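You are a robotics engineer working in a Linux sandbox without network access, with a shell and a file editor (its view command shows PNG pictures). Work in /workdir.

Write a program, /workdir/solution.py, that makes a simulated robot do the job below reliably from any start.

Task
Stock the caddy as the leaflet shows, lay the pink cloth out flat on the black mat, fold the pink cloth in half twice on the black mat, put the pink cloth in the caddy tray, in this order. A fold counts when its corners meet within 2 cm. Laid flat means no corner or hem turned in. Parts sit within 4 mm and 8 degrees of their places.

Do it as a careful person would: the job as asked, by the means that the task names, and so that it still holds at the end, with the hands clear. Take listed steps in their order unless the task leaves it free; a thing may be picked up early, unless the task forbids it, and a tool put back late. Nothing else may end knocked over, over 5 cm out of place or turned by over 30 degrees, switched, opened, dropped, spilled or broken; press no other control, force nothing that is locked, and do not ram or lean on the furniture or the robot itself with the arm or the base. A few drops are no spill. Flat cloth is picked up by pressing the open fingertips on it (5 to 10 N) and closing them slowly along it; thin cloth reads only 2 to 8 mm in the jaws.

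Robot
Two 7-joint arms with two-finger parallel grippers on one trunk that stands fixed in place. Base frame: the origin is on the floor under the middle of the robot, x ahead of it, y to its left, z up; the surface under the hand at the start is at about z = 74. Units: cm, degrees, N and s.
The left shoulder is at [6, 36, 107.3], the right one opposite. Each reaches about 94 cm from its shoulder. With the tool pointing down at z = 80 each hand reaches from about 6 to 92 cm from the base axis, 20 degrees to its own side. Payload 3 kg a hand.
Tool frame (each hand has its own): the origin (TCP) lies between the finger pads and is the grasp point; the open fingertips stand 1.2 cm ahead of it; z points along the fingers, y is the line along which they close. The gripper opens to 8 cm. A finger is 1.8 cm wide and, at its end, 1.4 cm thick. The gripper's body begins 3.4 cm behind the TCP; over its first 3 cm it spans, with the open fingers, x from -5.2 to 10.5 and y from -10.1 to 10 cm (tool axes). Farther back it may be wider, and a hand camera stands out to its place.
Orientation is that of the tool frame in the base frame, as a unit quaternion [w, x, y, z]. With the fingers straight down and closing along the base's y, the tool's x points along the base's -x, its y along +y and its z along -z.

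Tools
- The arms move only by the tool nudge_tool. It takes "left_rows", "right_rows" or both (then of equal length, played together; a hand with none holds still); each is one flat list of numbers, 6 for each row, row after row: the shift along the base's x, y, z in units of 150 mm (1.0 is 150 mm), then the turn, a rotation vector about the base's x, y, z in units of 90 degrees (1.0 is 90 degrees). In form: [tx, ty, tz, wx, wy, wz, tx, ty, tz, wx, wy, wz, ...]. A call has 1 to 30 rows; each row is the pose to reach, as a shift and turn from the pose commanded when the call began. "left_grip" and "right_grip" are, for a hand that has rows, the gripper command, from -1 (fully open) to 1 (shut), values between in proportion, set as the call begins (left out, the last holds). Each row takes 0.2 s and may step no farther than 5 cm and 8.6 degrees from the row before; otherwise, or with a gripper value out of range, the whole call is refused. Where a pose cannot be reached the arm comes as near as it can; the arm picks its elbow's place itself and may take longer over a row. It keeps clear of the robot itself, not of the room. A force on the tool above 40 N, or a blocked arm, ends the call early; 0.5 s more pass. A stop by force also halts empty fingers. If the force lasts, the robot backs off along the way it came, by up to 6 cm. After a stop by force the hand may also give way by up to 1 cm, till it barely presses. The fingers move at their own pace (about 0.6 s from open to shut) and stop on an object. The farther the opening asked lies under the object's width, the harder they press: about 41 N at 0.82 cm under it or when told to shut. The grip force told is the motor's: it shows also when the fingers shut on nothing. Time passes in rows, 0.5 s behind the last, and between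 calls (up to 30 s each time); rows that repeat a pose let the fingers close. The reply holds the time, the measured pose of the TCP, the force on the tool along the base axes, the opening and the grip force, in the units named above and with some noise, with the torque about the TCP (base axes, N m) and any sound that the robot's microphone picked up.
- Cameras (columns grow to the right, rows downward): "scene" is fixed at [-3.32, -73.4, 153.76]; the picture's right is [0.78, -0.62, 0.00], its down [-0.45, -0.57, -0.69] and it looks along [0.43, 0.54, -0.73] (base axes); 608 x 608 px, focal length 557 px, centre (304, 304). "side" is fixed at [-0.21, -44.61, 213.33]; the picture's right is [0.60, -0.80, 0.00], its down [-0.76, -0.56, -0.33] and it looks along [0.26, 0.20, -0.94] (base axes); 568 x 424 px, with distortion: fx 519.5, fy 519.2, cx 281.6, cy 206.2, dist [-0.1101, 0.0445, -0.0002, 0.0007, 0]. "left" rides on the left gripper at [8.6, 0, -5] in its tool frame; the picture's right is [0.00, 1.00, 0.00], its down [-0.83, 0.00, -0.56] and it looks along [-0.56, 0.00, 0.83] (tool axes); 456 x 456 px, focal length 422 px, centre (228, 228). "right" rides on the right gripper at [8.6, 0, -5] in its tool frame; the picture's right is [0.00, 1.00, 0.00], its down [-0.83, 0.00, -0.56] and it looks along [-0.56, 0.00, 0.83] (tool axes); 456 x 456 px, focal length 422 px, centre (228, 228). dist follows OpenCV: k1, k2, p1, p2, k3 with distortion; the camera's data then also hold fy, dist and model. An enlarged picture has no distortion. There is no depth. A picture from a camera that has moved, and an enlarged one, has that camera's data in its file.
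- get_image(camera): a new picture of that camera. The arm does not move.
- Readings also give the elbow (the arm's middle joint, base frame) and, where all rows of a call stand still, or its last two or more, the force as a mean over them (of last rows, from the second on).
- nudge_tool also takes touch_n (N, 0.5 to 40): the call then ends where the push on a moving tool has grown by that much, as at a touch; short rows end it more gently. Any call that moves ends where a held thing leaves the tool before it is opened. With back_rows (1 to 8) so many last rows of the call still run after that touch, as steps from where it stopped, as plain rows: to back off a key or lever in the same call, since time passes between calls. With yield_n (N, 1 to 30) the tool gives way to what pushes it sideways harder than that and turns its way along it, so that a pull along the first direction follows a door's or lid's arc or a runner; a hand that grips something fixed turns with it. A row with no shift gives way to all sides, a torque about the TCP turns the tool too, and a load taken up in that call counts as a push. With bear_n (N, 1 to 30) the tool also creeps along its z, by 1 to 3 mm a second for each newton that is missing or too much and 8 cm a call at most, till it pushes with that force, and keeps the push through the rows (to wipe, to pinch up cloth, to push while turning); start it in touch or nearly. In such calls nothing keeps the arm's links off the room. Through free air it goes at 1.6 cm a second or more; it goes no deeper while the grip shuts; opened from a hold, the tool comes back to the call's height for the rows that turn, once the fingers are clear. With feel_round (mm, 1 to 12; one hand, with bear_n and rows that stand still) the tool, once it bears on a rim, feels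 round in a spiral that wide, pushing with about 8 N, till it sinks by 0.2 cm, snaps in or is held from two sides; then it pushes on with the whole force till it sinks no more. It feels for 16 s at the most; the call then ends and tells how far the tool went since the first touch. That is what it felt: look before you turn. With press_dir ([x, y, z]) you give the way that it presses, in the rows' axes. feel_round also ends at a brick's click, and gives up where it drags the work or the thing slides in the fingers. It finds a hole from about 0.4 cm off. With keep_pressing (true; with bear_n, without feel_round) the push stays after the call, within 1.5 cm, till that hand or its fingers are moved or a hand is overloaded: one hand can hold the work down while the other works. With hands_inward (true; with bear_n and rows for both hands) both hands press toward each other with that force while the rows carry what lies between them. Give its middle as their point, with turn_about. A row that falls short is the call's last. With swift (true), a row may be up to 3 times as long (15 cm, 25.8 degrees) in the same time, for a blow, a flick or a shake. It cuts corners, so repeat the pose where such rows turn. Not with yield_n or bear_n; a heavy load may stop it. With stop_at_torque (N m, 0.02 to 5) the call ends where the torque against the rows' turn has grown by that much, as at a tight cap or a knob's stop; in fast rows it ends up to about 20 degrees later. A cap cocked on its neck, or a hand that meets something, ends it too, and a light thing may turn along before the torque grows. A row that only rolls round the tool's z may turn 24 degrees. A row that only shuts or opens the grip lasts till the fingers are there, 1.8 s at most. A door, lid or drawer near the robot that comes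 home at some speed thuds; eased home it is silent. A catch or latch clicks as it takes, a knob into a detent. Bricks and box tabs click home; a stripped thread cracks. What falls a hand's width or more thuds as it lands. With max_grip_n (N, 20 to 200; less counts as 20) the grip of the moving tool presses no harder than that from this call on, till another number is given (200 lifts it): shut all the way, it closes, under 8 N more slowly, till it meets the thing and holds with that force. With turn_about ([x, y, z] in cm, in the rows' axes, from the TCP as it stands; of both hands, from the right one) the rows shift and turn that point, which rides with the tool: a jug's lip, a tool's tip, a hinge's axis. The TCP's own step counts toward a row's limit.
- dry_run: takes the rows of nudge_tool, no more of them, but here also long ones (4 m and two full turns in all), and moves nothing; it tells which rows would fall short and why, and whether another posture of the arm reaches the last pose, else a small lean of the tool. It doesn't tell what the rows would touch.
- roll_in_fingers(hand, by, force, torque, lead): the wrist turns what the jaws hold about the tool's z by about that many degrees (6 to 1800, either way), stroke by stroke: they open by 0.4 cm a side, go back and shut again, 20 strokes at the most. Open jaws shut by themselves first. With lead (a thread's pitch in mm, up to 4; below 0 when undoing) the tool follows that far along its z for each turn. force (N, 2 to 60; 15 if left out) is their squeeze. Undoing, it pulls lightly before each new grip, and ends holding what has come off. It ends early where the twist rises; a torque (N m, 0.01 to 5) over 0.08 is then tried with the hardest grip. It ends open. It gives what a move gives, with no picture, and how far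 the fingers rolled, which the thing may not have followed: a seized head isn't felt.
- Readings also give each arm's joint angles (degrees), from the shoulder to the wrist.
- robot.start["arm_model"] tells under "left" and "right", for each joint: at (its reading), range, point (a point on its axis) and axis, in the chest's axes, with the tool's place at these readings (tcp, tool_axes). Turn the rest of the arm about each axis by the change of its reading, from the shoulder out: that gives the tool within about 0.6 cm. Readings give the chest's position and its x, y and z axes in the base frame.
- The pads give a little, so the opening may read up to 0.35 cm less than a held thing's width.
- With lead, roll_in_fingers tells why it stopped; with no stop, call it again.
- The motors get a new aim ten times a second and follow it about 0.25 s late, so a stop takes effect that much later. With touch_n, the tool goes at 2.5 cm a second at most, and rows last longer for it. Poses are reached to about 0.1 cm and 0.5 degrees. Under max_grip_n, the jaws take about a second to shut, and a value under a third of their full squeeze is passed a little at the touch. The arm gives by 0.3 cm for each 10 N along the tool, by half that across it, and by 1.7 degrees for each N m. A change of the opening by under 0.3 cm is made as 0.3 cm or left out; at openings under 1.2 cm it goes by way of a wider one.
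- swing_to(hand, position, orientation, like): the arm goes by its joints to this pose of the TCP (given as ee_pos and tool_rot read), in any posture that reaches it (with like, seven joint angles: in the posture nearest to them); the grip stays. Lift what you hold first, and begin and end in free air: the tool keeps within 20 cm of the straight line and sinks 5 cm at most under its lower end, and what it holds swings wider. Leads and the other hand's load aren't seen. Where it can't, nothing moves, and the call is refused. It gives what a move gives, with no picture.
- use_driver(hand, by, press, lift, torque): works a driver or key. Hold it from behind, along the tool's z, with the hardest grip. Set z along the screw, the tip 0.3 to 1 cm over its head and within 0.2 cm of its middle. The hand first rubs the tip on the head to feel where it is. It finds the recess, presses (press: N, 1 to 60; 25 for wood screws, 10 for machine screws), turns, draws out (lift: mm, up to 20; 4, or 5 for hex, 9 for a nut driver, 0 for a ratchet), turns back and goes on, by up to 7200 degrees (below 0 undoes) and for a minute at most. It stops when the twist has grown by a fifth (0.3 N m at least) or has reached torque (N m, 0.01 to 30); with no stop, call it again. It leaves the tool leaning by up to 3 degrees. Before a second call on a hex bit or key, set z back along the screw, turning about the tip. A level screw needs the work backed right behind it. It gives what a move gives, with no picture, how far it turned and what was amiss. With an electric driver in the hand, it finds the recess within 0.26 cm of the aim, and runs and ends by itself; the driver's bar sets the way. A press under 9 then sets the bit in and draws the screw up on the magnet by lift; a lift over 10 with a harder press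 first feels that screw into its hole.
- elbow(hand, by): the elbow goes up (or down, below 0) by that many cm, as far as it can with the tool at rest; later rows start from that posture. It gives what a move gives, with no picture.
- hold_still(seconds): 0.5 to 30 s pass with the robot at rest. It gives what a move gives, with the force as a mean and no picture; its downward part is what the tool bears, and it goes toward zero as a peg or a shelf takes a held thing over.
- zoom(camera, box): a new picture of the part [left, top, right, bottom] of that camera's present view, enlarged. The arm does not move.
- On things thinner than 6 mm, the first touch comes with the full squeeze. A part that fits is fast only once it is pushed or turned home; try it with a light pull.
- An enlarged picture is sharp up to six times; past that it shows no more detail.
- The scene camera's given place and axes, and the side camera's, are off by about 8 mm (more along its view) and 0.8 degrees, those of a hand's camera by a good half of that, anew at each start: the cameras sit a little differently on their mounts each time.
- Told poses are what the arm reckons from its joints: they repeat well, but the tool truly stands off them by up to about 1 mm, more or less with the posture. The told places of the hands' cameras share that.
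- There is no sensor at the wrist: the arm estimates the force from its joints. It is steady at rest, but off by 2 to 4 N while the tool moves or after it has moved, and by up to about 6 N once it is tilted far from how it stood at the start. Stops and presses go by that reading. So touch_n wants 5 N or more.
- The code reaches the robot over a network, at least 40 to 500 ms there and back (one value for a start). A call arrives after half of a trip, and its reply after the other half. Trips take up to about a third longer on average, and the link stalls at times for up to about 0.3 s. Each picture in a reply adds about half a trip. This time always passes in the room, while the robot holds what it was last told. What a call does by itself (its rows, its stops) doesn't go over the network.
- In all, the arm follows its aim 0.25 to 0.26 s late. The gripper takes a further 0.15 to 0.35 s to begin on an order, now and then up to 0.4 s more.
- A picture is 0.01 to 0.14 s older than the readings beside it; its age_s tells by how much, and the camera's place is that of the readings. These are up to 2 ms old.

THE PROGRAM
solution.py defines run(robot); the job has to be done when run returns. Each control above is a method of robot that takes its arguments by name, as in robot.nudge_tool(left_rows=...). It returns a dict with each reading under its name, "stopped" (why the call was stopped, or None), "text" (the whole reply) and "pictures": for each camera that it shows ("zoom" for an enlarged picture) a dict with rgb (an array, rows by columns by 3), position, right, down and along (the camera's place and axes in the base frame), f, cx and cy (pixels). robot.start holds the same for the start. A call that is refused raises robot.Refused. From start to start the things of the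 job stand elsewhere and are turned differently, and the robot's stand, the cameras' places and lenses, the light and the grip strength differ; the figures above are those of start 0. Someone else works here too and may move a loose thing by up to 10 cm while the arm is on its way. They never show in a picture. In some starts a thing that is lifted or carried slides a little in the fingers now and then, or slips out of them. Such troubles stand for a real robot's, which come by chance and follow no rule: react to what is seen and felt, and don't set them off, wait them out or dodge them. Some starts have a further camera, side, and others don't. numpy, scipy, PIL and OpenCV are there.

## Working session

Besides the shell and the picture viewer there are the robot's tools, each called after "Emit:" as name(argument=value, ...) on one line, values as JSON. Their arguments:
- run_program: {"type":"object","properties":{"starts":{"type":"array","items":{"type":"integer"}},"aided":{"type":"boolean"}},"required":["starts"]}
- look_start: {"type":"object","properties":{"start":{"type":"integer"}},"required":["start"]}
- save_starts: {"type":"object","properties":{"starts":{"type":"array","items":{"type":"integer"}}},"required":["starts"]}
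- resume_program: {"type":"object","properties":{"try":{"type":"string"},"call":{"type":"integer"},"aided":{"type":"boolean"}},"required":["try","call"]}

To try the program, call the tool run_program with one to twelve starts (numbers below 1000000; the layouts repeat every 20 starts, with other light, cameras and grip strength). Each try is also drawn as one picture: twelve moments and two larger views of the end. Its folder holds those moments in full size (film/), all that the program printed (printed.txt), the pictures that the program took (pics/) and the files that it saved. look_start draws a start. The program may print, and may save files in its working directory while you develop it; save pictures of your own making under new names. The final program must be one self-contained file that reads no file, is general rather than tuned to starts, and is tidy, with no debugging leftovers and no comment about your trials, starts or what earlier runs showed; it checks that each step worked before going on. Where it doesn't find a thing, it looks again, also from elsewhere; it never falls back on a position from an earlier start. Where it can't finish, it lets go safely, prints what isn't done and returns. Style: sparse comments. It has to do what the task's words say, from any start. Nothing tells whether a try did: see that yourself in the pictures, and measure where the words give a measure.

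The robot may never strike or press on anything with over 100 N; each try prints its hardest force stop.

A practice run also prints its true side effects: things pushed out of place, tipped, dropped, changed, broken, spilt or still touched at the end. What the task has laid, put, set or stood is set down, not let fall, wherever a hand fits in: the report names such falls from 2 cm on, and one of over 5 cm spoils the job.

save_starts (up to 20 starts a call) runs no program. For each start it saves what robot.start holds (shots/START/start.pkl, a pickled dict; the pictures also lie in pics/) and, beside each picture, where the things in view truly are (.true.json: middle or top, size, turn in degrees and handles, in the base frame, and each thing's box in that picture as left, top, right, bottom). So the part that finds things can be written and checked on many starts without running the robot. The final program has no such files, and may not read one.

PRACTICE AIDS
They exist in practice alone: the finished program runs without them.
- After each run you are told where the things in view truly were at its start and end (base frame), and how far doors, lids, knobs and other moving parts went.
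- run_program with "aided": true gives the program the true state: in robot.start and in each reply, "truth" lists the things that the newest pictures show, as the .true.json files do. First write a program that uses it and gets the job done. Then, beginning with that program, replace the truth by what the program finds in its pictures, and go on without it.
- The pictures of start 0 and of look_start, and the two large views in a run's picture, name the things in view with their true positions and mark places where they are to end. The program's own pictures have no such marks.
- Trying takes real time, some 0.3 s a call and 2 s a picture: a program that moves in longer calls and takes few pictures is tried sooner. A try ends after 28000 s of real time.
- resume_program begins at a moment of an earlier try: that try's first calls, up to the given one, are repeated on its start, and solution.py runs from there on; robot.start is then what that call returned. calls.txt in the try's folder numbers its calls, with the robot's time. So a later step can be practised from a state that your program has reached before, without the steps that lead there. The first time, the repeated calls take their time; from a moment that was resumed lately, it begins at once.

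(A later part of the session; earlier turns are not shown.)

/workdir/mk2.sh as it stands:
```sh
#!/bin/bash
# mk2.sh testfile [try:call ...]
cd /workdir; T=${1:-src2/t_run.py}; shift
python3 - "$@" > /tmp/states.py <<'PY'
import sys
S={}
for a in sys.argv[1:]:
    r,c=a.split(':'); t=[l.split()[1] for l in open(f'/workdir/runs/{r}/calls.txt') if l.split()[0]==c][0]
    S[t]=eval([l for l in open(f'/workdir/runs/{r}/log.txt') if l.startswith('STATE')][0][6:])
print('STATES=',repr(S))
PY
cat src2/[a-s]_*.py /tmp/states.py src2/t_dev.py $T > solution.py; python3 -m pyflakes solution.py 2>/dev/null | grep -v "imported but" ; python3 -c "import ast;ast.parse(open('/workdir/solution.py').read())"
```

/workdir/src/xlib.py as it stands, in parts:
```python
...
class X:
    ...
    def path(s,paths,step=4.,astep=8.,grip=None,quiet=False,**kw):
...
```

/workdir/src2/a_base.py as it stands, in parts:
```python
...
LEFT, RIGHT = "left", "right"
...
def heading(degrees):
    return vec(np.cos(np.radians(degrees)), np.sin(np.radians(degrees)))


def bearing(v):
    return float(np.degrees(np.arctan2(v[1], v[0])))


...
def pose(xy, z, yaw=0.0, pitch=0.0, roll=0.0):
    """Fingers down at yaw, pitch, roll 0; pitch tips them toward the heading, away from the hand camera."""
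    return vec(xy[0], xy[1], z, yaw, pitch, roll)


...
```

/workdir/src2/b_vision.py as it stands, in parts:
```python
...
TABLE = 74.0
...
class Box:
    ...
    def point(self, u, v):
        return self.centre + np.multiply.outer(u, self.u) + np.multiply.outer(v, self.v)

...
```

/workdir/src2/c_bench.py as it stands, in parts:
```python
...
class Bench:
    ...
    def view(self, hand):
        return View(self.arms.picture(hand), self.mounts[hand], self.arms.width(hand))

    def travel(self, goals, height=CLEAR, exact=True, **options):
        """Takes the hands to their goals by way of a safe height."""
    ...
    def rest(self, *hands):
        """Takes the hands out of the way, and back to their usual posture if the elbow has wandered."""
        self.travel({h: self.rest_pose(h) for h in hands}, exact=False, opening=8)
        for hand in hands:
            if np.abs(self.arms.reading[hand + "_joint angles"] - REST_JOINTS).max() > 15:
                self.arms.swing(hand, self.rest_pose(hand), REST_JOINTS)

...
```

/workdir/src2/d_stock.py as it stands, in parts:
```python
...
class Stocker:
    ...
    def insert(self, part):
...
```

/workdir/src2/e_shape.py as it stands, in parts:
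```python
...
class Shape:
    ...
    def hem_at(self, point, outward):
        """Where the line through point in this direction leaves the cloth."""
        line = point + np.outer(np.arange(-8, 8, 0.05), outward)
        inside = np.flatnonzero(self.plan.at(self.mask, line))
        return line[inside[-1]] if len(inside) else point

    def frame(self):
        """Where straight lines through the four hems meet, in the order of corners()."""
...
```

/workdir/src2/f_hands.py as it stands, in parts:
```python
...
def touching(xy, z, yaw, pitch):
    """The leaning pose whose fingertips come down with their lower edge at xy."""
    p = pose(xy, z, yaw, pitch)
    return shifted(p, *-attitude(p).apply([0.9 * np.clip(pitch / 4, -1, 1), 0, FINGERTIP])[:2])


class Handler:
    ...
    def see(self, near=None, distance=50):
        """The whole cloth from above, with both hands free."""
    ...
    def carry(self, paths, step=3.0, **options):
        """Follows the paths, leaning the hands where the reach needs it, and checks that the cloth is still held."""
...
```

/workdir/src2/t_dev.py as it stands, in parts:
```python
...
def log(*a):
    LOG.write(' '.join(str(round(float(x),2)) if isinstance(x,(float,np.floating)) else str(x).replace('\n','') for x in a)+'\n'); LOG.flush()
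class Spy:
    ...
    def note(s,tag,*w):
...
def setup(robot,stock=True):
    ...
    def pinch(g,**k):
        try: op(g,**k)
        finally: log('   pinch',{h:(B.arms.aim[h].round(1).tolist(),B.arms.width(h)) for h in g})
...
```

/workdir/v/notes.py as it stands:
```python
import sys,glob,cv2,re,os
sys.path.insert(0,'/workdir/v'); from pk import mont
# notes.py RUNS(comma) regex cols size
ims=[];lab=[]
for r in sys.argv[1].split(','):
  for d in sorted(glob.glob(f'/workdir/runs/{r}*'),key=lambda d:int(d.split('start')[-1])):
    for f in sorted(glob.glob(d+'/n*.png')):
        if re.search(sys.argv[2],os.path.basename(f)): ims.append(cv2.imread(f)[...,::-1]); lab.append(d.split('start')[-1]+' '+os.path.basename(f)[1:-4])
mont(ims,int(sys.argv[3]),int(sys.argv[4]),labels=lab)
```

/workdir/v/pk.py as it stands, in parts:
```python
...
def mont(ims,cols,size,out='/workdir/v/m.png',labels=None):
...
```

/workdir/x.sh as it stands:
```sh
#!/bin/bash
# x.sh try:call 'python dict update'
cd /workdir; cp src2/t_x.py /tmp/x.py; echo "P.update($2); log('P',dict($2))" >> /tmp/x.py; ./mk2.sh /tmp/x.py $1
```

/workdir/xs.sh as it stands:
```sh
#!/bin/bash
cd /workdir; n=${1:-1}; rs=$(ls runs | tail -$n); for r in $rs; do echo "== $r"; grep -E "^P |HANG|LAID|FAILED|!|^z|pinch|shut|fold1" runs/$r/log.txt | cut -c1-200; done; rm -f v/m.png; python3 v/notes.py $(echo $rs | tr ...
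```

```bash
cd /workdir; cat > v/brief.py <<'E'
import sys,glob,re
for d in sorted(glob.glob(f'/workdir/runs/{sys.argv[1]}*'),key=lambda d:int(d.split('start')[-1])):
    print('==',d.split('/')[-1])
    for l in open(d+'/log.txt'):
        l=l.rstrip()
        if not re.search(sys.argv[2] if len(sys.argv)>2 else 'VAR|fold1|fold2|level|scooped|hang|tray|FAILED|DONE|!',l) or l.startswith('STATE'): continue
        a,_,b=l.partition(' | ')
        a=re.sub(r'\[\[.*?\]\]','',a)
        b=re.sub(r'\(\[\[.*?\]\], ','',b)
        print(re.sub(' +',' ',a)[:170],'|',b)
E
python3 v/brief.py 075
```

```text
== 075_start0
 ! limit 15.4 right [4.0, -32.0, 3.0, 173.0, 3.0, 39.0, -55.0] [35.0, -32.0, 93.0, 60.0, 0.0, 0.0] | 
VAR 1 {'inset': 0.3, 'pitch': 13} | 
[109] 240 fold1 area 0.499 [29.7 15.1 29.9 14.8] [0. 0. 0.4 0. ] | 0.51, 75.5, [0.8, 29.9])
 ! limit 264.8 right [1.0, 25.0, 30.0, 143.0, 56.0, 8.0, -118.0] [46.0, -13.0, 78.0, 90.0, 22.0, 0.0] | 
[129] 278 level 0.0 0.33 | 0.46, 77.0, [0.8, 28.9])
[144] 298 level 0.22 0.33 | 0.44, 78.2, [0.6, 26.6])
[152] 316 fold2 area 0.255 [15.4 15.6 15.4 14.2] [0.1 0.1 0.2 0.3] | 0.26, 78.0, [0.6, 4.6])
[167] 341 scooped 0.52 | 0.2, 77.8, [1.3, 3.2])
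 ! limit 349.0 left [36.0, -30.0, -11.0, 173.0, 24.0, 30.0, -85.0] [34.0, 20.0, 94.0, -90.0, 20.0, 0.0] | 
[170] 349 hang 0.0 | 0.13, 103.4, [1.2, 16.9])
[178] 371 tray area 0.239 [13.5 15.3 15.5 15.5]  | 0.24, 77.7, [1.4, 12.2])
DONE 370.7 | 
== 075_start1
VAR 1 {'inset': 0.3, 'pitch': 13} | 
 ! 221.0 stopped in row 1 (right hand): the force on the tool passed its limit at 40 | 
[153] 340 fold1 area 0.503 [29.8 15.1 30.1 15.1] [0. 0. 0.4 0.4] | 0.51, 75.6, [0.5, 29.7])
[179] 392 level 0.0 0.23 | 0.47, 76.7, [1.0, 28.7])
[194] 413 level 0.21 0.23 | 0.43, 78.5, [0.3, 24.7])
[202] 433 fold2 area 0.254 [15.2 15.7 15.6 14.5] [0.6 0.8 0. 0.5] | 0.26, 76.9, [0.9, 2.4])
[218] 462 scooped 0.68 | 0.21, 77.6, [0.6, 1.3])
[221] 470 hang 0.0 | 0.09, 103.4, [1.0, 1.6])
[229] 492 tray area 0.228 [14.3 11. 13.7 17.6]  | 0.24, 77.6, [1.1, 2.3])
FAILED the cloth does not lie folded in the tray | 
 ! limit 597.5 left [65.0, 31.0, -20.0, 59.0, 10.0, 91.0, 118.0] [48.0, -20.0, 119.0, 70.0, 0.0, 0.0] | 
[340] 773 fold1 area 0.505 [29.5 15.2 30.6 15. ] [0. 0. 0.6 0.4] | 0.52, 75.5, [1.2, 30.0])
[360] 812 level 0.0 0.23 | 0.46, 77.6, [0.9, 27.7])
[375] 832 level 0.2 0.23 | 0.44, 78.0, [2.1, 26.3])
[383] 852 fold2 area 0.269 [14.9 15.6 18. 14.5] [0.2 0.3 2. 0.5] | 0.27, 76.9, [1.5, 5.4])
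FAILED the corners of the second fold do not meet | 
== 075_start2
VAR 1 {'inset': 0.3, 'pitch': 13} | 
[149] 302 fold1 area 0.507 [30.1 15.2 30. 15.1] [0. 0. 0.4 0.6] | 0.51, 75.5, [0.9, 29.5])
[169] 336 level 0.17 0.29 | 0.47, 77.8, [1.2, 28.1])
[177] 353 fold2 area 0.304 [20.3 15.5 16.6 17. ] [1.2 3.6 0.1 2.8] | 0.3, 77.6, [4.8, 12.1])
FAILED the corners of the second fold do not meet | 
 ! limit 408.1 left [6.0, 17.0, 42.0, 84.0, -10.0, 84.0, 119.0] [53.0, -6.0, 119.0, 70.0, 0.0, 0.0] | 
[277] 589 fold1 area 0.503 [29.8 15.1 30.1 15. ] [0. 0. 0.2 0.6] | 0.51, 76.1, [1.0, 29.5])
[297] 623 level 0.22 0.22 | 0.45, 77.8, [0.6, 26.8])
[305] 640 fold2 area 0.257 [15.3 15.6 15.3 14.8] [1.1 0. 0.8 0. ] | 0.24, 76.4, [0.8, 2.1])
 ! 662.8 stopped in row 1 (right hand): the held thing left the tool; the commanded | 
[320] 664 scooped 0.8 | 0.19, 77.8, [0.9, 2.4])
[323] 671 hang 0.0 | 0.1, 103.5, [0.9, 2.6])
[331] 692 tray area 0.233 [14.2 15.7 13.1 14.8]  | 0.25, 78.0, [1.1, 2.4])
DONE 691.9 | 
== 075_start3
VAR 2 {'inset': 0.1, 'pitch': 16} | 
 ! 145.2 stopped in row 1 (left hand): the force on the tool passed its limit at 40 | 
 ! 147.0 stopped in row 1 (left hand): the force on the tool passed its limit at 40 | 
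 ! 267.8 stopped in row 2 (right hand): the force on the tool passed its limit at 40 | 
[133] 268 FAILED stopped in row 2 (right hand): the force on the tool passed its limit at 40 N (the readings are from after the stop); the commanded pose is now the measu | 0.77, 78.0, [24.7, 37.0])
[198] 410 fold1 area 0.513 [30.2 15.1 30.4 15.4] [0. 0. 0.5 0.4] | 0.51, 75.8, [1.1, 30.0])
[218] 444 level 0.2 0.28 | 0.47, 77.6, [0.9, 26.9])
[226] 461 fold2 area 0.265 [15.3 16.1 15.6 15. ] [0.1 0.7 0.4 0.1] | 0.25, 77.1, [0.7, 1.6])
[241] 486 scooped 0.41 | 0.21, 77.5, [0.8, 2.2])
[244] 493 hang 0.16 | 0.11, 102.9, [1.5, 24.2])
FAILED the cloth came open as it was lifted | 
[397] 838 fold1 area 0.512 [30.1 15. 30.5 15.3] [0. 0. 0.3 0.6] | 0.51, 75.6, [0.6, 29.9])
[417] 878 level 0.25 0.35 | 0.46, 76.7, [3.6, 28.8])
[425] 894 fold2 area 0.298 [15.7 15.2 19. 17.9] [0. 2.3 1.3 2.8] | 0.29, 77.5, [8.1, 14.5])
FAILED the corners of the second fold do not meet | 
== 075_start5
VAR 2 {'inset': 0.1, 'pitch': 16} | 
[105] 222 fold1 area 0.499 [29.6 15.1 30.3 14.9] [0. 0. 0.5 0.7] | 0.52, 75.5, [0.8, 30.0])
[125] 258 level 0.16 0.29 | 0.48, 76.6, [1.6, 29.4])
[133] 277 fold2 area 0.300 [18.1 15.5 18.1 18.3] [0.3 3.9 0.8 3.1] | 0.31, 77.7, [2.6, 11.6])
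FAILED the corners of the second fold do not meet | 
[155] 310 FAILED the fingers did not get hold of the cloth | 0.3, 77.7, [2.7, 12.0])
[325] 742 fold1 area 0.499 [29.5 15.1 30. 15. ] [0. 0. 0.3 0.4] | 0.51, 75.4, [0.6, 29.9])
[345] 780 level 0.03 0.29 | 0.47, 76.8, [0.7, 28.1])
[360] 799 level 0.18 0.27 | 0.44, 77.8, [0.6, 25.8])
[368] 818 fold2 area 0.249 [14.4 17. 14.6 14.2] [0.1 0.9 1.1 0.1] | 0.25, 77.2, [1.0, 3.1])
FAILED the corners of the second fold do not meet | 
== 075_start6
VAR 0 {} | 
[146] 334 fold1 area 0.496 [29.5 14.9 29.9 15.1] [0. 0. 0.4 0.6] | 0.51, 75.4, [0.6, 29.7])
[166] 371 level 0.22 0.2 | 0.45, 77.3, [0.7, 26.6])
[174] 390 fold2 area 0.249 [15.1 15.1 15. 14.7] [0.5 0.2 0.5 0. ] | 0.25, 76.1, [0.6, 1.1])
 ! 414.2 stopped in row 1 (right hand): the held thing left the tool; the commanded | 
[189] 415 scooped 0.59 | 0.2, 78.7, [0.7, 1.4])
[192] 423 hang 0.0 | 0.1, 104.1, [0.5, 1.3])
[200] 445 tray area 0.236 [14.6 14.7 14. 15.1]  | 0.25, 77.1, [0.7, 1.7])
DONE 445.0 | 
== 075_start11
VAR 0 {} | 
 ! limit 89.0 left [74.0, 18.0, -26.0, 79.0, 8.0, 85.0, 118.0] [45.0, -16.0, 119.0, 70.0, 0.0, 0.0] | 
 ! limit 128.5 left [77.0, 19.0, -29.0, 78.0, 9.0, 85.0, 117.0] [45.0, -16.0, 119.0, 70.0, 0.0, 0.0] | 
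 ! 279.9 stopped in row 2 (right hand): the force on the tool passed its limit at 40 | 
 ! limit 365.2 left [6.0, 33.0, 38.0, 135.0, -81.0, 29.0, 115.0] [38.0, -1.0, 77.0, 2.0, 15.0, 0.0] | 
[183] 402 fold1 area 0.504 [29.9 15.1 30.1 15.1] [0. 0. 0.6 0.5] | 0.49, 75.6, [0.6, 29.7])
[203] 436 level 0.19 0.28 | 0.47, 77.1, [0.7, 26.9])
[211] 453 fold2 area 0.252 [15.2 15.2 15. 14.8] [0.2 0.2 0.1 0. ] | 0.25, 76.1, [0.8, 1.4])
[227] 480 scooped 0.68 | 0.2, 78.0, [0.6, 1.9])
 ! limit 487.8 left [32.0, -33.0, -22.0, 173.0, 13.0, 34.0, -89.0] [35.0, 25.0, 94.0, -90.0, 20.0, -0.0] | 
[230] 488 hang 0.0 | 0.11, 103.7, [0.5, 2.3])
[238] 508 tray area 0.234 [14. 14.6 14.4 14.8]  | 0.25, 77.5, [1.2, 2.3])
DONE 508.5 | 
== 075_start12
VAR 0 {} | 
 ! limit 116.5 left [76.0, 30.0, -31.0, 64.0, 15.0, 90.0, 118.0] [45.0, -21.0, 119.0, 70.0, 0.0, 0.0] | 
 ! limit 190.5 right [2.0, -10.0, 14.0, 170.0, 7.0, 19.0, -40.0] [37.0, -28.0, 85.0, 50.0, 0.0, 0.0] | 
 ! 267.8 stopped in row 1 (right hand): the force on the tool passed its limit at 40 | 
[175] 409 fold1 area 0.500 [29.9 15.2 29.8 15. ] [0. 0. 0.5 0.3] | 0.5, 75.4, [0.9, 29.6])
 ! limit 429.1 right [-12.0, 24.0, 19.0, 141.0, 46.0, 20.0, -128.0] [51.0, -28.0, 78.0, 90.0, 22.0, 0.0] | 
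[195] 444 level 0.21 0.2 | 0.45, 77.9, [1.0, 26.4])
 ! reach 454.3 {'left': ([38.0, -14.0, 77.0, -90.0, 0.0, 0.0], [47.0, -14.0, 79.0, -90.0, -0.0, -0.0], 52, [29.5, 44.4, 22.6, 101.3, -25.0, 39.4, -23.9]), 'right': ([38.0 | 
FAILED out of reach | 
 ! limit 536.9 left [76.0, 29.0, -30.0, 64.0, 14.0, 90.0, 119.0] [45.0, -21.0, 119.0, 70.0, 0.0, 0.0] | 
 ! limit 585.5 left [78.0, 30.0, -34.0, 64.0, 16.0, 90.0, 117.0] [45.0, -21.0, 119.0, 70.0, 0.0, 0.0] | 
 ! limit 635.1 left [81.0, 32.0, -39.0, 63.0, 19.0, 91.0, 116.0] [45.0, -21.0, 119.0, 70.0, 0.0, 0.0] | 
[262] 650 FAILED two opposite corners were not found | 0.29, 77.9, [4.0, 22.9])
 ! 710.0 stopped in row 1 (left hand): the force on the tool passed its limit at 40 | 
[445] 1129 fold1 area 0.495 [29.6 15. 29.7 14.9] [0. 0. 0.4 0.4] | 0.5, 75.6, [0.6, 29.6])
 ! limit 1152.9 right [-13.0, 24.0, 20.0, 141.0, 45.0, 20.0, -127.0] [51.0, -28.0, 78.0, 90.0, 22.0, 0.0] | 
[465] 1168 level 0.22 0.23 | 0.45, 77.4, [1.0, 26.8])
 ! reach 1178.5 {'left': ([38.0, -15.0, 77.0, -89.0, 0.0, 0.0], [48.0, -15.0, 79.0, -89.0, 0.0, -0.0], 52, [13.0, 53.3, 42.4, 98.8, -46.8, 47.1, -11.4]), 'right': ([38.0, | 
FAILED out of reach | 
== 075_start13
VAR 2 {'inset': 0.1, 'pitch': 16} | 
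[106] 244 fold1 area 0.500 [29.9 15.2 29.7 14.9] [0. 0. 0.3 0.4] | 0.5, 75.4, [0.6, 29.9])
 ! limit 268.1 right [6.0, 25.0, 15.0, 138.0, 53.0, 18.0, -122.0] [51.0, -18.0, 78.0, 90.0, 22.0, 0.0] | 
[126] 282 level 0.24 0.41 | 0.45, 77.4, [0.5, 26.7])
 ! reach 294.0 {'left': ([38.0, -4.0, 77.0, -91.0, -0.0, 0.0], [43.0, -4.0, 78.0, -91.0, -0.0, -0.0], 44, [6.3, 39.8, 37.8, 122.6, -46.2, 33.0, -12.8]), 'right': ([38.0,  | 
FAILED out of reach | 
[213] 503 fold1 area 0.503 [29.6 15.2 30.2 15. ] [0. 0. 0.3 0.4] | 0.5, 75.8, [1.0, 30.0])
 ! limit 510.6 right [24.0, 25.0, -1.0, 137.0, 54.0, 18.0, -119.0] [51.0, -19.0, 77.0, 91.0, 16.0, 0.0] | 
 ! limit 525.8 right [17.0, 24.0, 4.0, 137.0, 61.0, 21.0, -128.0] [51.0, -19.0, 78.0, 91.0, 22.0, 0.0] | 
[233] 543 level 0.31 0.42 | 0.46, 77.3, [0.9, 27.0])
 ! reach 554.6 {'left': ([38.0, -4.0, 77.0, -90.0, 0.0, 0.0], [43.0, -4.0, 77.0, -90.0, 0.0, -0.0], 44, [13.2, 36.5, 30.7, 123.8, -38.4, 29.1, -16.3]), 'right': ([38.0, - | 
FAILED out of reach | 
== 075_start14
VAR 1 {'inset': 0.3, 'pitch': 13} | 
 ! limit 102.3 left [53.0, 30.0, -5.0, 60.0, 3.0, 81.0, 118.0] [53.0, -20.0, 119.0, 70.0, -4.0, -7.0] | 
[128] 297 fold1 area 0.489 [29.4 14.7 30.1 14.8] [0. 0. 0.4 0.6] | 0.51, 75.7, [0.6, 29.9])
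[148] 337 level 0.19 0.19 | 0.47, 77.5, [0.7, 26.6])
[156] 357 fold2 area 0.251 [14.8 15.7 14.9 14.9] [0.5 0.7 0. 0.1] | 0.26, 76.3, [0.4, 1.3])
[172] 388 scooped 0.74 | 0.2, 77.7, [0.8, 1.3])
[175] 396 hang 0.0 | 0.1, 103.4, [0.9, 2.2])
[183] 419 tray area 0.226 [15.6 13.1 12.6 16.6]  | 0.24, 78.1, [0.9, 2.7])
FAILED the cloth does not lie folded in the tray | 
 ! limit 529.1 left [53.0, 30.0, -4.0, 62.0, 2.0, 80.0, 118.0] [53.0, -20.0, 119.0, 70.0, -4.0, -7.0] | 
[340] 806 fold1 area 0.494 [29.5 14.9 30. 14.9] [0. 0. 0.3 0.4] | 0.5, 75.7, [1.3, 29.9])
[360] 849 level 0.0 0.19 | 0.47, 77.1, [1.4, 28.2])
[375] 870 level 0.19 0.19 | 0.44, 78.1, [1.3, 25.4])
[383] 892 fold2 area 0.234 [14.1 15.5 15. 13.9] [0.8 0.3 0.8 0.3] | 0.24, 77.3, [1.8, 3.5])
[399] 926 scooped 0.84 | 0.2, 77.6, [0.9, 2.3])
[402] 934 hang 0.0 | 0.1, 103.2, [1.1, 2.2])
[410] 957 tray area 0.232 [14.2 15.1 13.9 14.6]  | 0.25, 77.2, [1.5, 2.2])
DONE 956.8 | 
== 075_start16
VAR 2 {'inset': 0.1, 'pitch': 16} | 
[72] 131 FAILED the fingers did not get hold of the cloth | 0.37, 79.0, [18.9, 37.4])
 ! reach 132.6 {'left': ([42.0, 46.0, 110.0, 0.0, 0.0, 0.0], [53.0, 9.0, 85.0, -6.0, 0.0, 0.0], 37, [19.6, 19.1, 9.8, 129.6, -6.3, 31.6, 28.2])} | 
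 ! reach 135.3 {'left': ([42.0, 46.0, 110.0, 0.0, 0.0, 0.0], [53.0, 9.0, 85.0, -6.0, 0.0, 0.0], 37, [19.6, 19.1, 9.8, 129.6, -6.3, 31.7, 28.2])} | 
 ! limit 175.8 left [44.0, 13.0, 4.0, 84.0, -1.0, 83.0, 118.0] [48.0, -11.0, 119.0, 70.0, 0.0, 0.0] | 
 ! limit 222.8 left [44.0, 13.0, 5.0, 84.0, -1.0, 83.0, 118.0] [48.0, -11.0, 119.0, 70.0, 0.0, 0.0] | 
[224] 477 fold1 area 0.496 [29.4 15.1 29.8 14.9] [0. 0. 0.6 0.4] | 0.51, 75.5, [0.9, 29.4])
[244] 513 level 0.2 0.35 | 0.45, 76.9, [0.9, 26.5])
[252] 532 fold2 area 0.257 [15.5 14.9 15.1 15.1] [0. 0.2 0.3 0.1] | 0.25, 76.2, [0.6, 1.4])
[267] 559 scooped 1.25 | 0.21, 77.6, [0.4, 1.1])
[270] 567 hang 0.0 | 0.12, 103.6, [0.4, 1.8])
[278] 588 tray area 0.220 [12.4 14.9 14. 15.1]  | 0.23, 78.8, [0.5, 1.6])
FAILED the cloth does not lie folded in the tray | 
 ! limit 685.4 left [40.0, 13.0, 10.0, 84.0, -3.0, 82.0, 118.0] [48.0, -11.0, 119.0, 70.0, 0.0, 0.0] | 
[426] 931 fold1 area 0.500 [29.9 15.1 30. 14.9] [0. 0. 0.4 0.5] | 0.5, 75.6, [1.1, 29.7])
[446] 962 level 0.23 0.3 | 0.47, 76.7, [2.5, 28.7])
[454] 980 fold2 area 0.295 [18.2 14.4 17.3 17.4] [0.4 2.9 1.7 1.8] | 0.29, 77.3, [2.5, 9.3])
FAILED the corners of the second fold do not meet | 
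== 075_start18
VAR 0 {} | 
[147] 303 fold1 area 0.492 [29.7 15. 29.7 14.9] [0. 0.4 0.3 0.4] | 0.52, 76.5, [0.7, 29.6])
[167] 338 level 0.0 0.23 | 0.47, 76.4, [0.7, 29.0])
[182] 358 level 0.13 0.23 | 0.48, 77.4, [2.7, 28.8])
[192] 378 fold2 area 0.349 [19.1 21.7 23.4 24.5] [0.3 6.4 0. 8.7] | 0.37, 78.6, [7.0, 19.7])
FAILED the corners of the second fold do not meet | 
 ! limit 440.5 left [44.0, 31.0, 6.0, 58.0, -3.0, 92.0, 119.0] [53.0, -16.0, 119.0, 70.0, 0.0, 0.0] | 
[330] 700 fold1 area 0.491 [29.6 15. 29.8 14.8] [0. 0. 0.3 0.5] | 0.52, 75.5, [1.1, 29.6])
 ! 721.5 stopped in row 6 (left hand): the force on the tool passed its limit at 40 | 
[350] 730 level 0.0 0.65 | 0.48, 76.5, [1.4, 29.3])
[365] 748 level 0.19 0.63 | 0.46, 77.1, [1.1, 26.6])
[373] 765 fold2 area 0.239 [14.7 15.2 14.7 14. ] [0.3 0.2 0.2 0.3] | 0.25, 76.7, [0.4, 1.2])
[388] 791 scooped 0.82 | 0.2, 77.9, [1.3, 1.9])
[391] 799 hang 0.0 | 0.1, 103.5, [1.2, 1.8])
[399] 819 tray area 0.225 [14. 15.2 13.4 14.6]  | 0.24, 78.0, [0.7, 1.1])
DONE 819.4 | 
```

```bash
cd /workdir; rm -f v/m.png; python3 v/notes.py 075 "fold2|tray" 7 270
```

```text
(no output)
```

View /workdir/v/m.png

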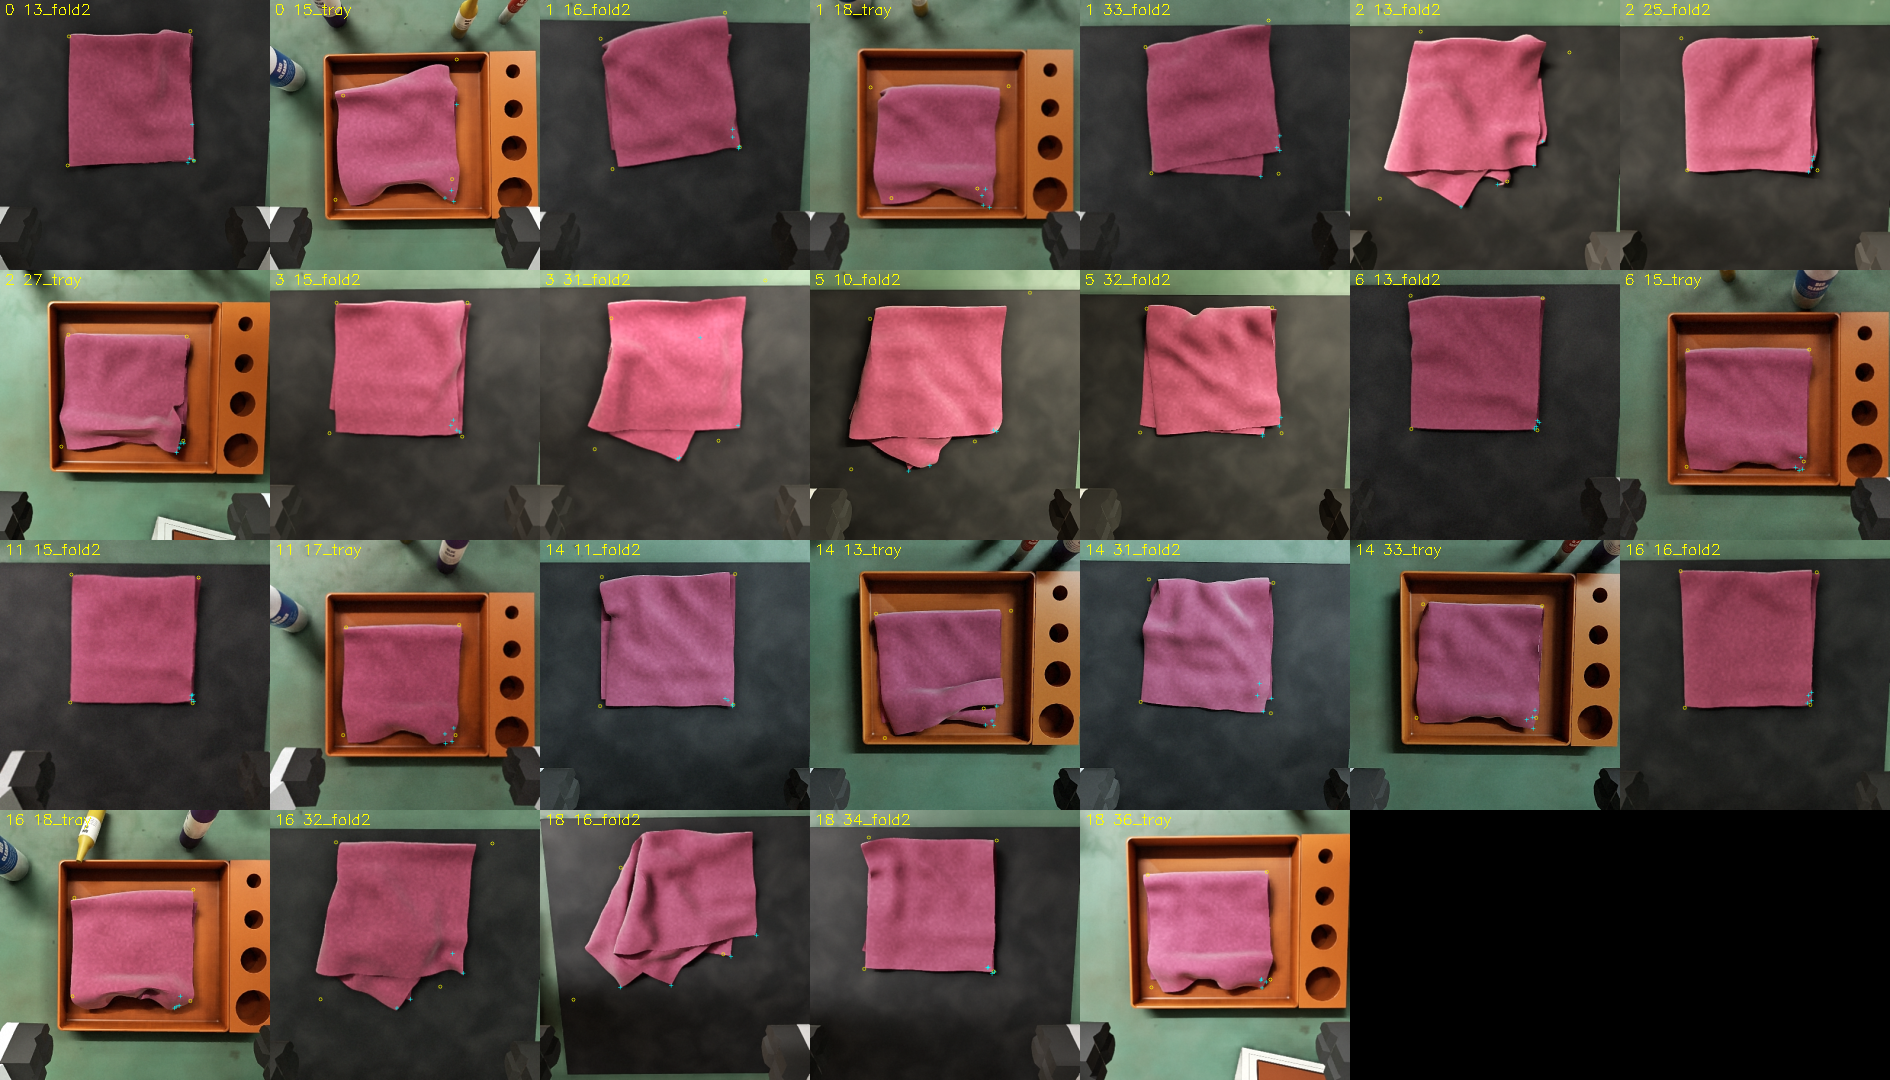

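```bash
cd /workdir; rm -f v/m.png; python3 - <<'E'
import sys,glob,cv2,re,os
sys.path.insert(0,'/workdir/v'); from pk import mont
ims=[];lab=[]
for s in (0,1,2,3,5,6,11,18):
    for f in sorted(glob.glob(f'/workdir/runs/075_start{s}/n*.png')):
        if re.search('beak|inside|level',f): ims.append(cv2.imread(f)[130:,:,::-1][:, 65:391]); lab.append(f'{s} '+os.path.basename(f)[1:-4])
mont(ims,9,210,labels=lab)
E
```

```text
(no output)
```

View /workdir/v/m.png

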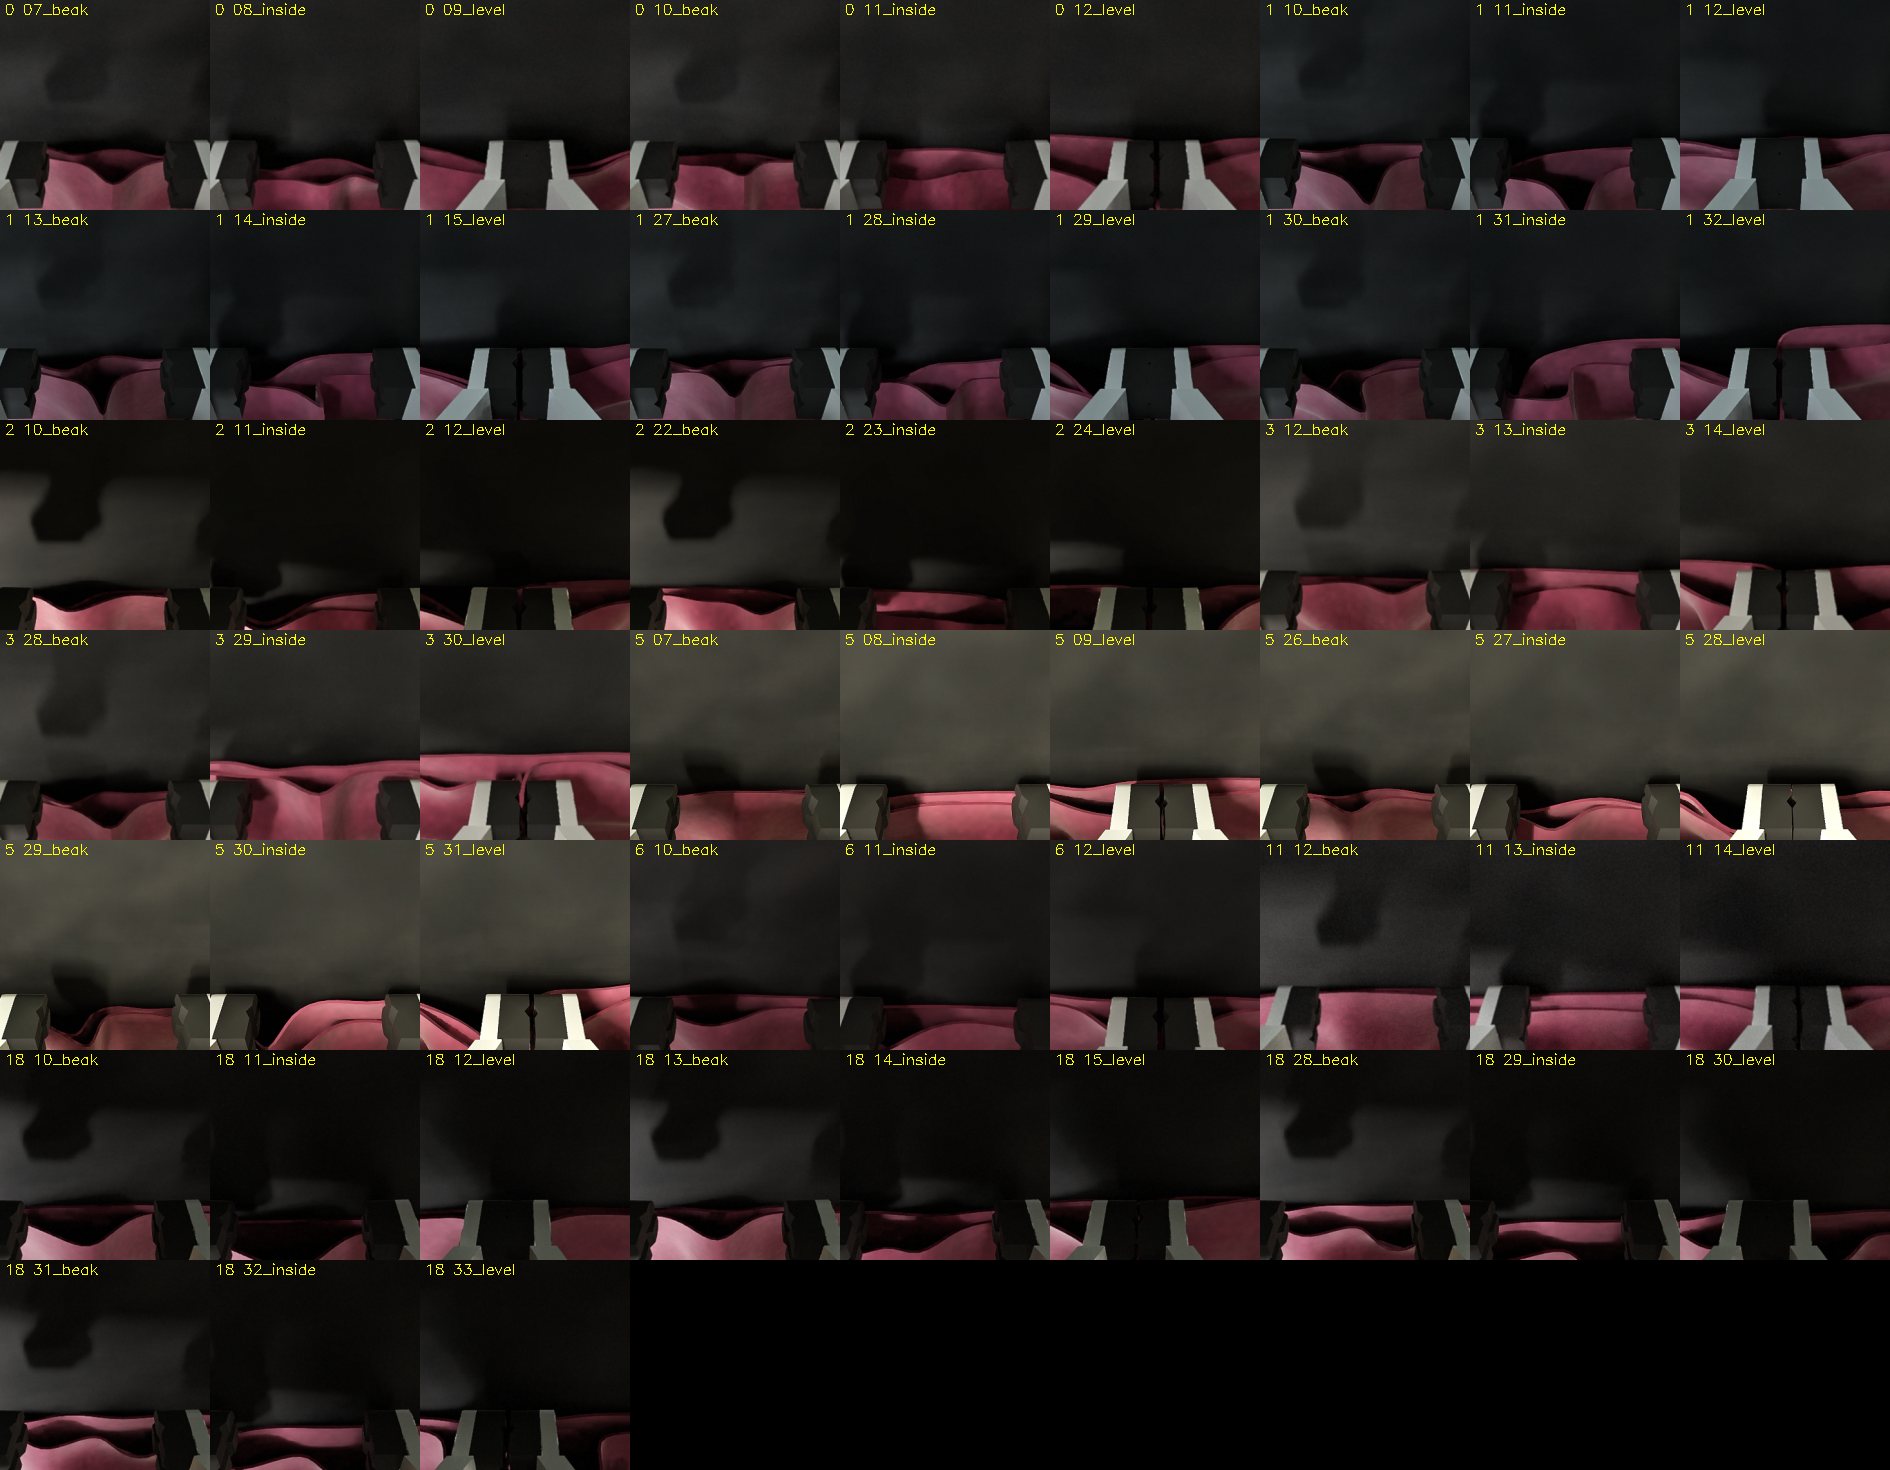

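```bash
cd /workdir
cat > src2/t_x.py <<'E'
def run(robot):
    try:
        R,B,H=setup(robot,False); A=B.arms; u,v=B.mat.u,B.mat.v
        sh=H.see(B.mat.point(0,2),42); R.note('fold1',sh)
        a,b,c,d=fr=sh.frame(); yaw=bearing(b-a+c-d)+90; out=heading(yaw)
        fold=sh.hem_at(fr.mean(0)-7.5*out,-out)
        B.rest(LEFT)
        H.pinch({RIGHT:touching(fold+P['inset']*out,0,yaw,P['pitch'])},opening=P['ro'],lift=0.1)
        g=A.aim[RIGHT]
        B.travel({LEFT:pose(fold+19*out,TABLE+6,yaw-180,10)},opening=8); R.note('beak',B.view(LEFT))
        for back,dz,tip in P['seq']:
            H.carry({RIGHT:[pose(g[:2]-back*out,g[2]+dz,yaw,tip)]},step=1.0); R.note(f'beak{back}_{dz}_{tip}',B.view(LEFT))
    except Failed as e: print('FAILED',e); log('FAILED',e)
P=dict(inset=3.5,pitch=0,ro=5,seq=((0,2,0),(2,2.5,0),(2,2.5,20),(3.5,3,20),(0,0.1,0)))
E
./x.sh 050_start9:121 "ro=5"
```

```text
(no output)
```

Emit:
resume_program(try="050_start9", call=121, aided=true)

```text
start 9: the program ran to its end; ended at 344 s after 20 calls; force stops 0; side effects: care cloth is still touched; picture: runs/076_start9/film.png
truly, at the start (base frame, cm): spray bottle middle [45.2, -51.1, 79.7], turned 44.0 degrees; glue stick middle [40.4, -20.5, 78.6], turned -13.0 degrees; oil dropper middle [38.7, -30.4, 78.4], turned -101.0 degrees; tube of nozzle needles middle [36.0, -20.5, 78.3], turned -120.0 degrees; pink cloth middle [58.5, 40.2, 76.4], its own corners [[49.0, 34.3, 74.1], [60.3, 38.2, 74.1], [64.1, 51.3, 74.1], [58.3, 34.5, 74.8]], 19% lying open; black mat top [53.2, 7.0, 74.3], turned -90.0 degrees; caddy tray top [54.7, -29.5, 74.7], turned -90.0 degrees; cleaning caddy middle [54.7, -26.8, 75.6], turned -90.0 degrees
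truly, at the end (base frame, cm): spray bottle middle [45.2, -51.1, 79.7], turned 44.0 degrees; glue stick middle [40.4, -20.5, 78.6], turned -13.0 degrees; oil dropper middle [38.7, -30.4, 78.4], turned -101.0 degrees; tube of nozzle needles middle [36.0, -20.5, 78.3], turned -120.0 degrees; pink cloth middle [53.7, 7.1, 74.9], its own corners [[40.1, 14.1, 74.4], [41.9, 14.3, 74.7], [65.1, 13.9, 75.0], [67.0, 14.0, 74.4]], 41% lying open; black mat top [53.2, 7.0, 74.3], turned -90.0 degrees; caddy tray top [54.7, -29.5, 74.7], turned -90.0 degrees; cleaning caddy middle [54.7, -26.8, 75.6], turned -90.0 degrees; leaflet middle [87.5, 6.8, 87.3], turned -101.0 degrees
```

```bash
cd /workdir; ./x.sh 050_start9:121 "inset=2.0,pitch=-10,seq=((0,1,5),(0,2,22),(1,2,22),(0,4,30),(0,0.1,0))"
```

```text
(no output)
```

Emit:
resume_program(try="050_start9", call=121, aided=true)

```text
start 9: the program ran to its end; ended at 339 s after 20 calls; force stops 0; side effects: care cloth is still touched; picture: runs/077_start9/film.png
truly, at the start (base frame, cm): spray bottle middle [45.2, -51.1, 79.7], turned 44.0 degrees; glue stick middle [40.4, -20.5, 78.6], turned -13.0 degrees; oil dropper middle [38.7, -30.4, 78.4], turned -101.0 degrees; tube of nozzle needles middle [36.0, -20.5, 78.3], turned -120.0 degrees; pink cloth middle [58.5, 40.2, 76.4], its own corners [[49.0, 34.3, 74.1], [60.3, 38.2, 74.1], [64.1, 51.3, 74.1], [58.3, 34.5, 74.8]], 19% lying open; black mat top [53.2, 7.0, 74.3], turned -90.0 degrees; caddy tray top [54.7, -29.5, 74.7], turned -90.0 degrees; cleaning caddy middle [54.7, -26.8, 75.6], turned -90.0 degrees
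truly, at the end (base frame, cm): spray bottle middle [45.2, -51.1, 79.7], turned 44.0 degrees; glue stick middle [40.4, -20.5, 78.6], turned -13.0 degrees; oil dropper middle [38.7, -30.4, 78.4], turned -101.0 degrees; tube of nozzle needles middle [36.0, -20.5, 78.3], turned -120.0 degrees; pink cloth middle [53.9, 7.6, 74.8], its own corners [[39.1, 14.4, 74.4], [42.1, 14.1, 74.6], [67.0, 14.4, 74.6], [68.0, 14.3, 74.4]], 46% lying open; black mat top [53.2, 7.0, 74.3], turned -90.0 degrees; caddy tray top [54.7, -29.5, 74.7], turned -90.0 degrees; cleaning caddy middle [54.7, -26.8, 75.6], turned -90.0 degrees; leaflet middle [87.5, 6.8, 87.3], turned -101.0 degrees
```

```bash
cd /workdir; ./xs.sh 2 beak 6 300
```

```text
== 076_start9
P {'ro': 5}
[2] 306 fold1 area 0.509 | ([[38.9, 15.2, 74.4], [39.0, 15.5, 74.5], [68.3, 15.5, 75.4], [67.7, 15.3, 74.4]], 0.52, 75.5, [1.2, 29.4])
   pinch {'right': ([53.7, 4.5, 75.7, 89.7, 0.0, 0.0], 0.25)}
== 077_start9
P {'inset': 2.0, 'pitch': -10, 'seq': ((0, 1, 5), (0, 2, 22), (1, 2, 22), (0, 4, 30), (0, 0.1, 0))}
[2] 306 fold1 area 0.509 | ([[38.9, 15.2, 74.4], [39.0, 15.5, 74.5], [68.3, 15.5, 75.4], [67.7, 15.3, 74.4]], 0.52, 75.5, [1.2, 29.4])
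   pinch {'right': ([53.7, 2.3, 75.8, 89.7, -10.0, 0.0], 0.19)}
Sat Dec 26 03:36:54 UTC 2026
```

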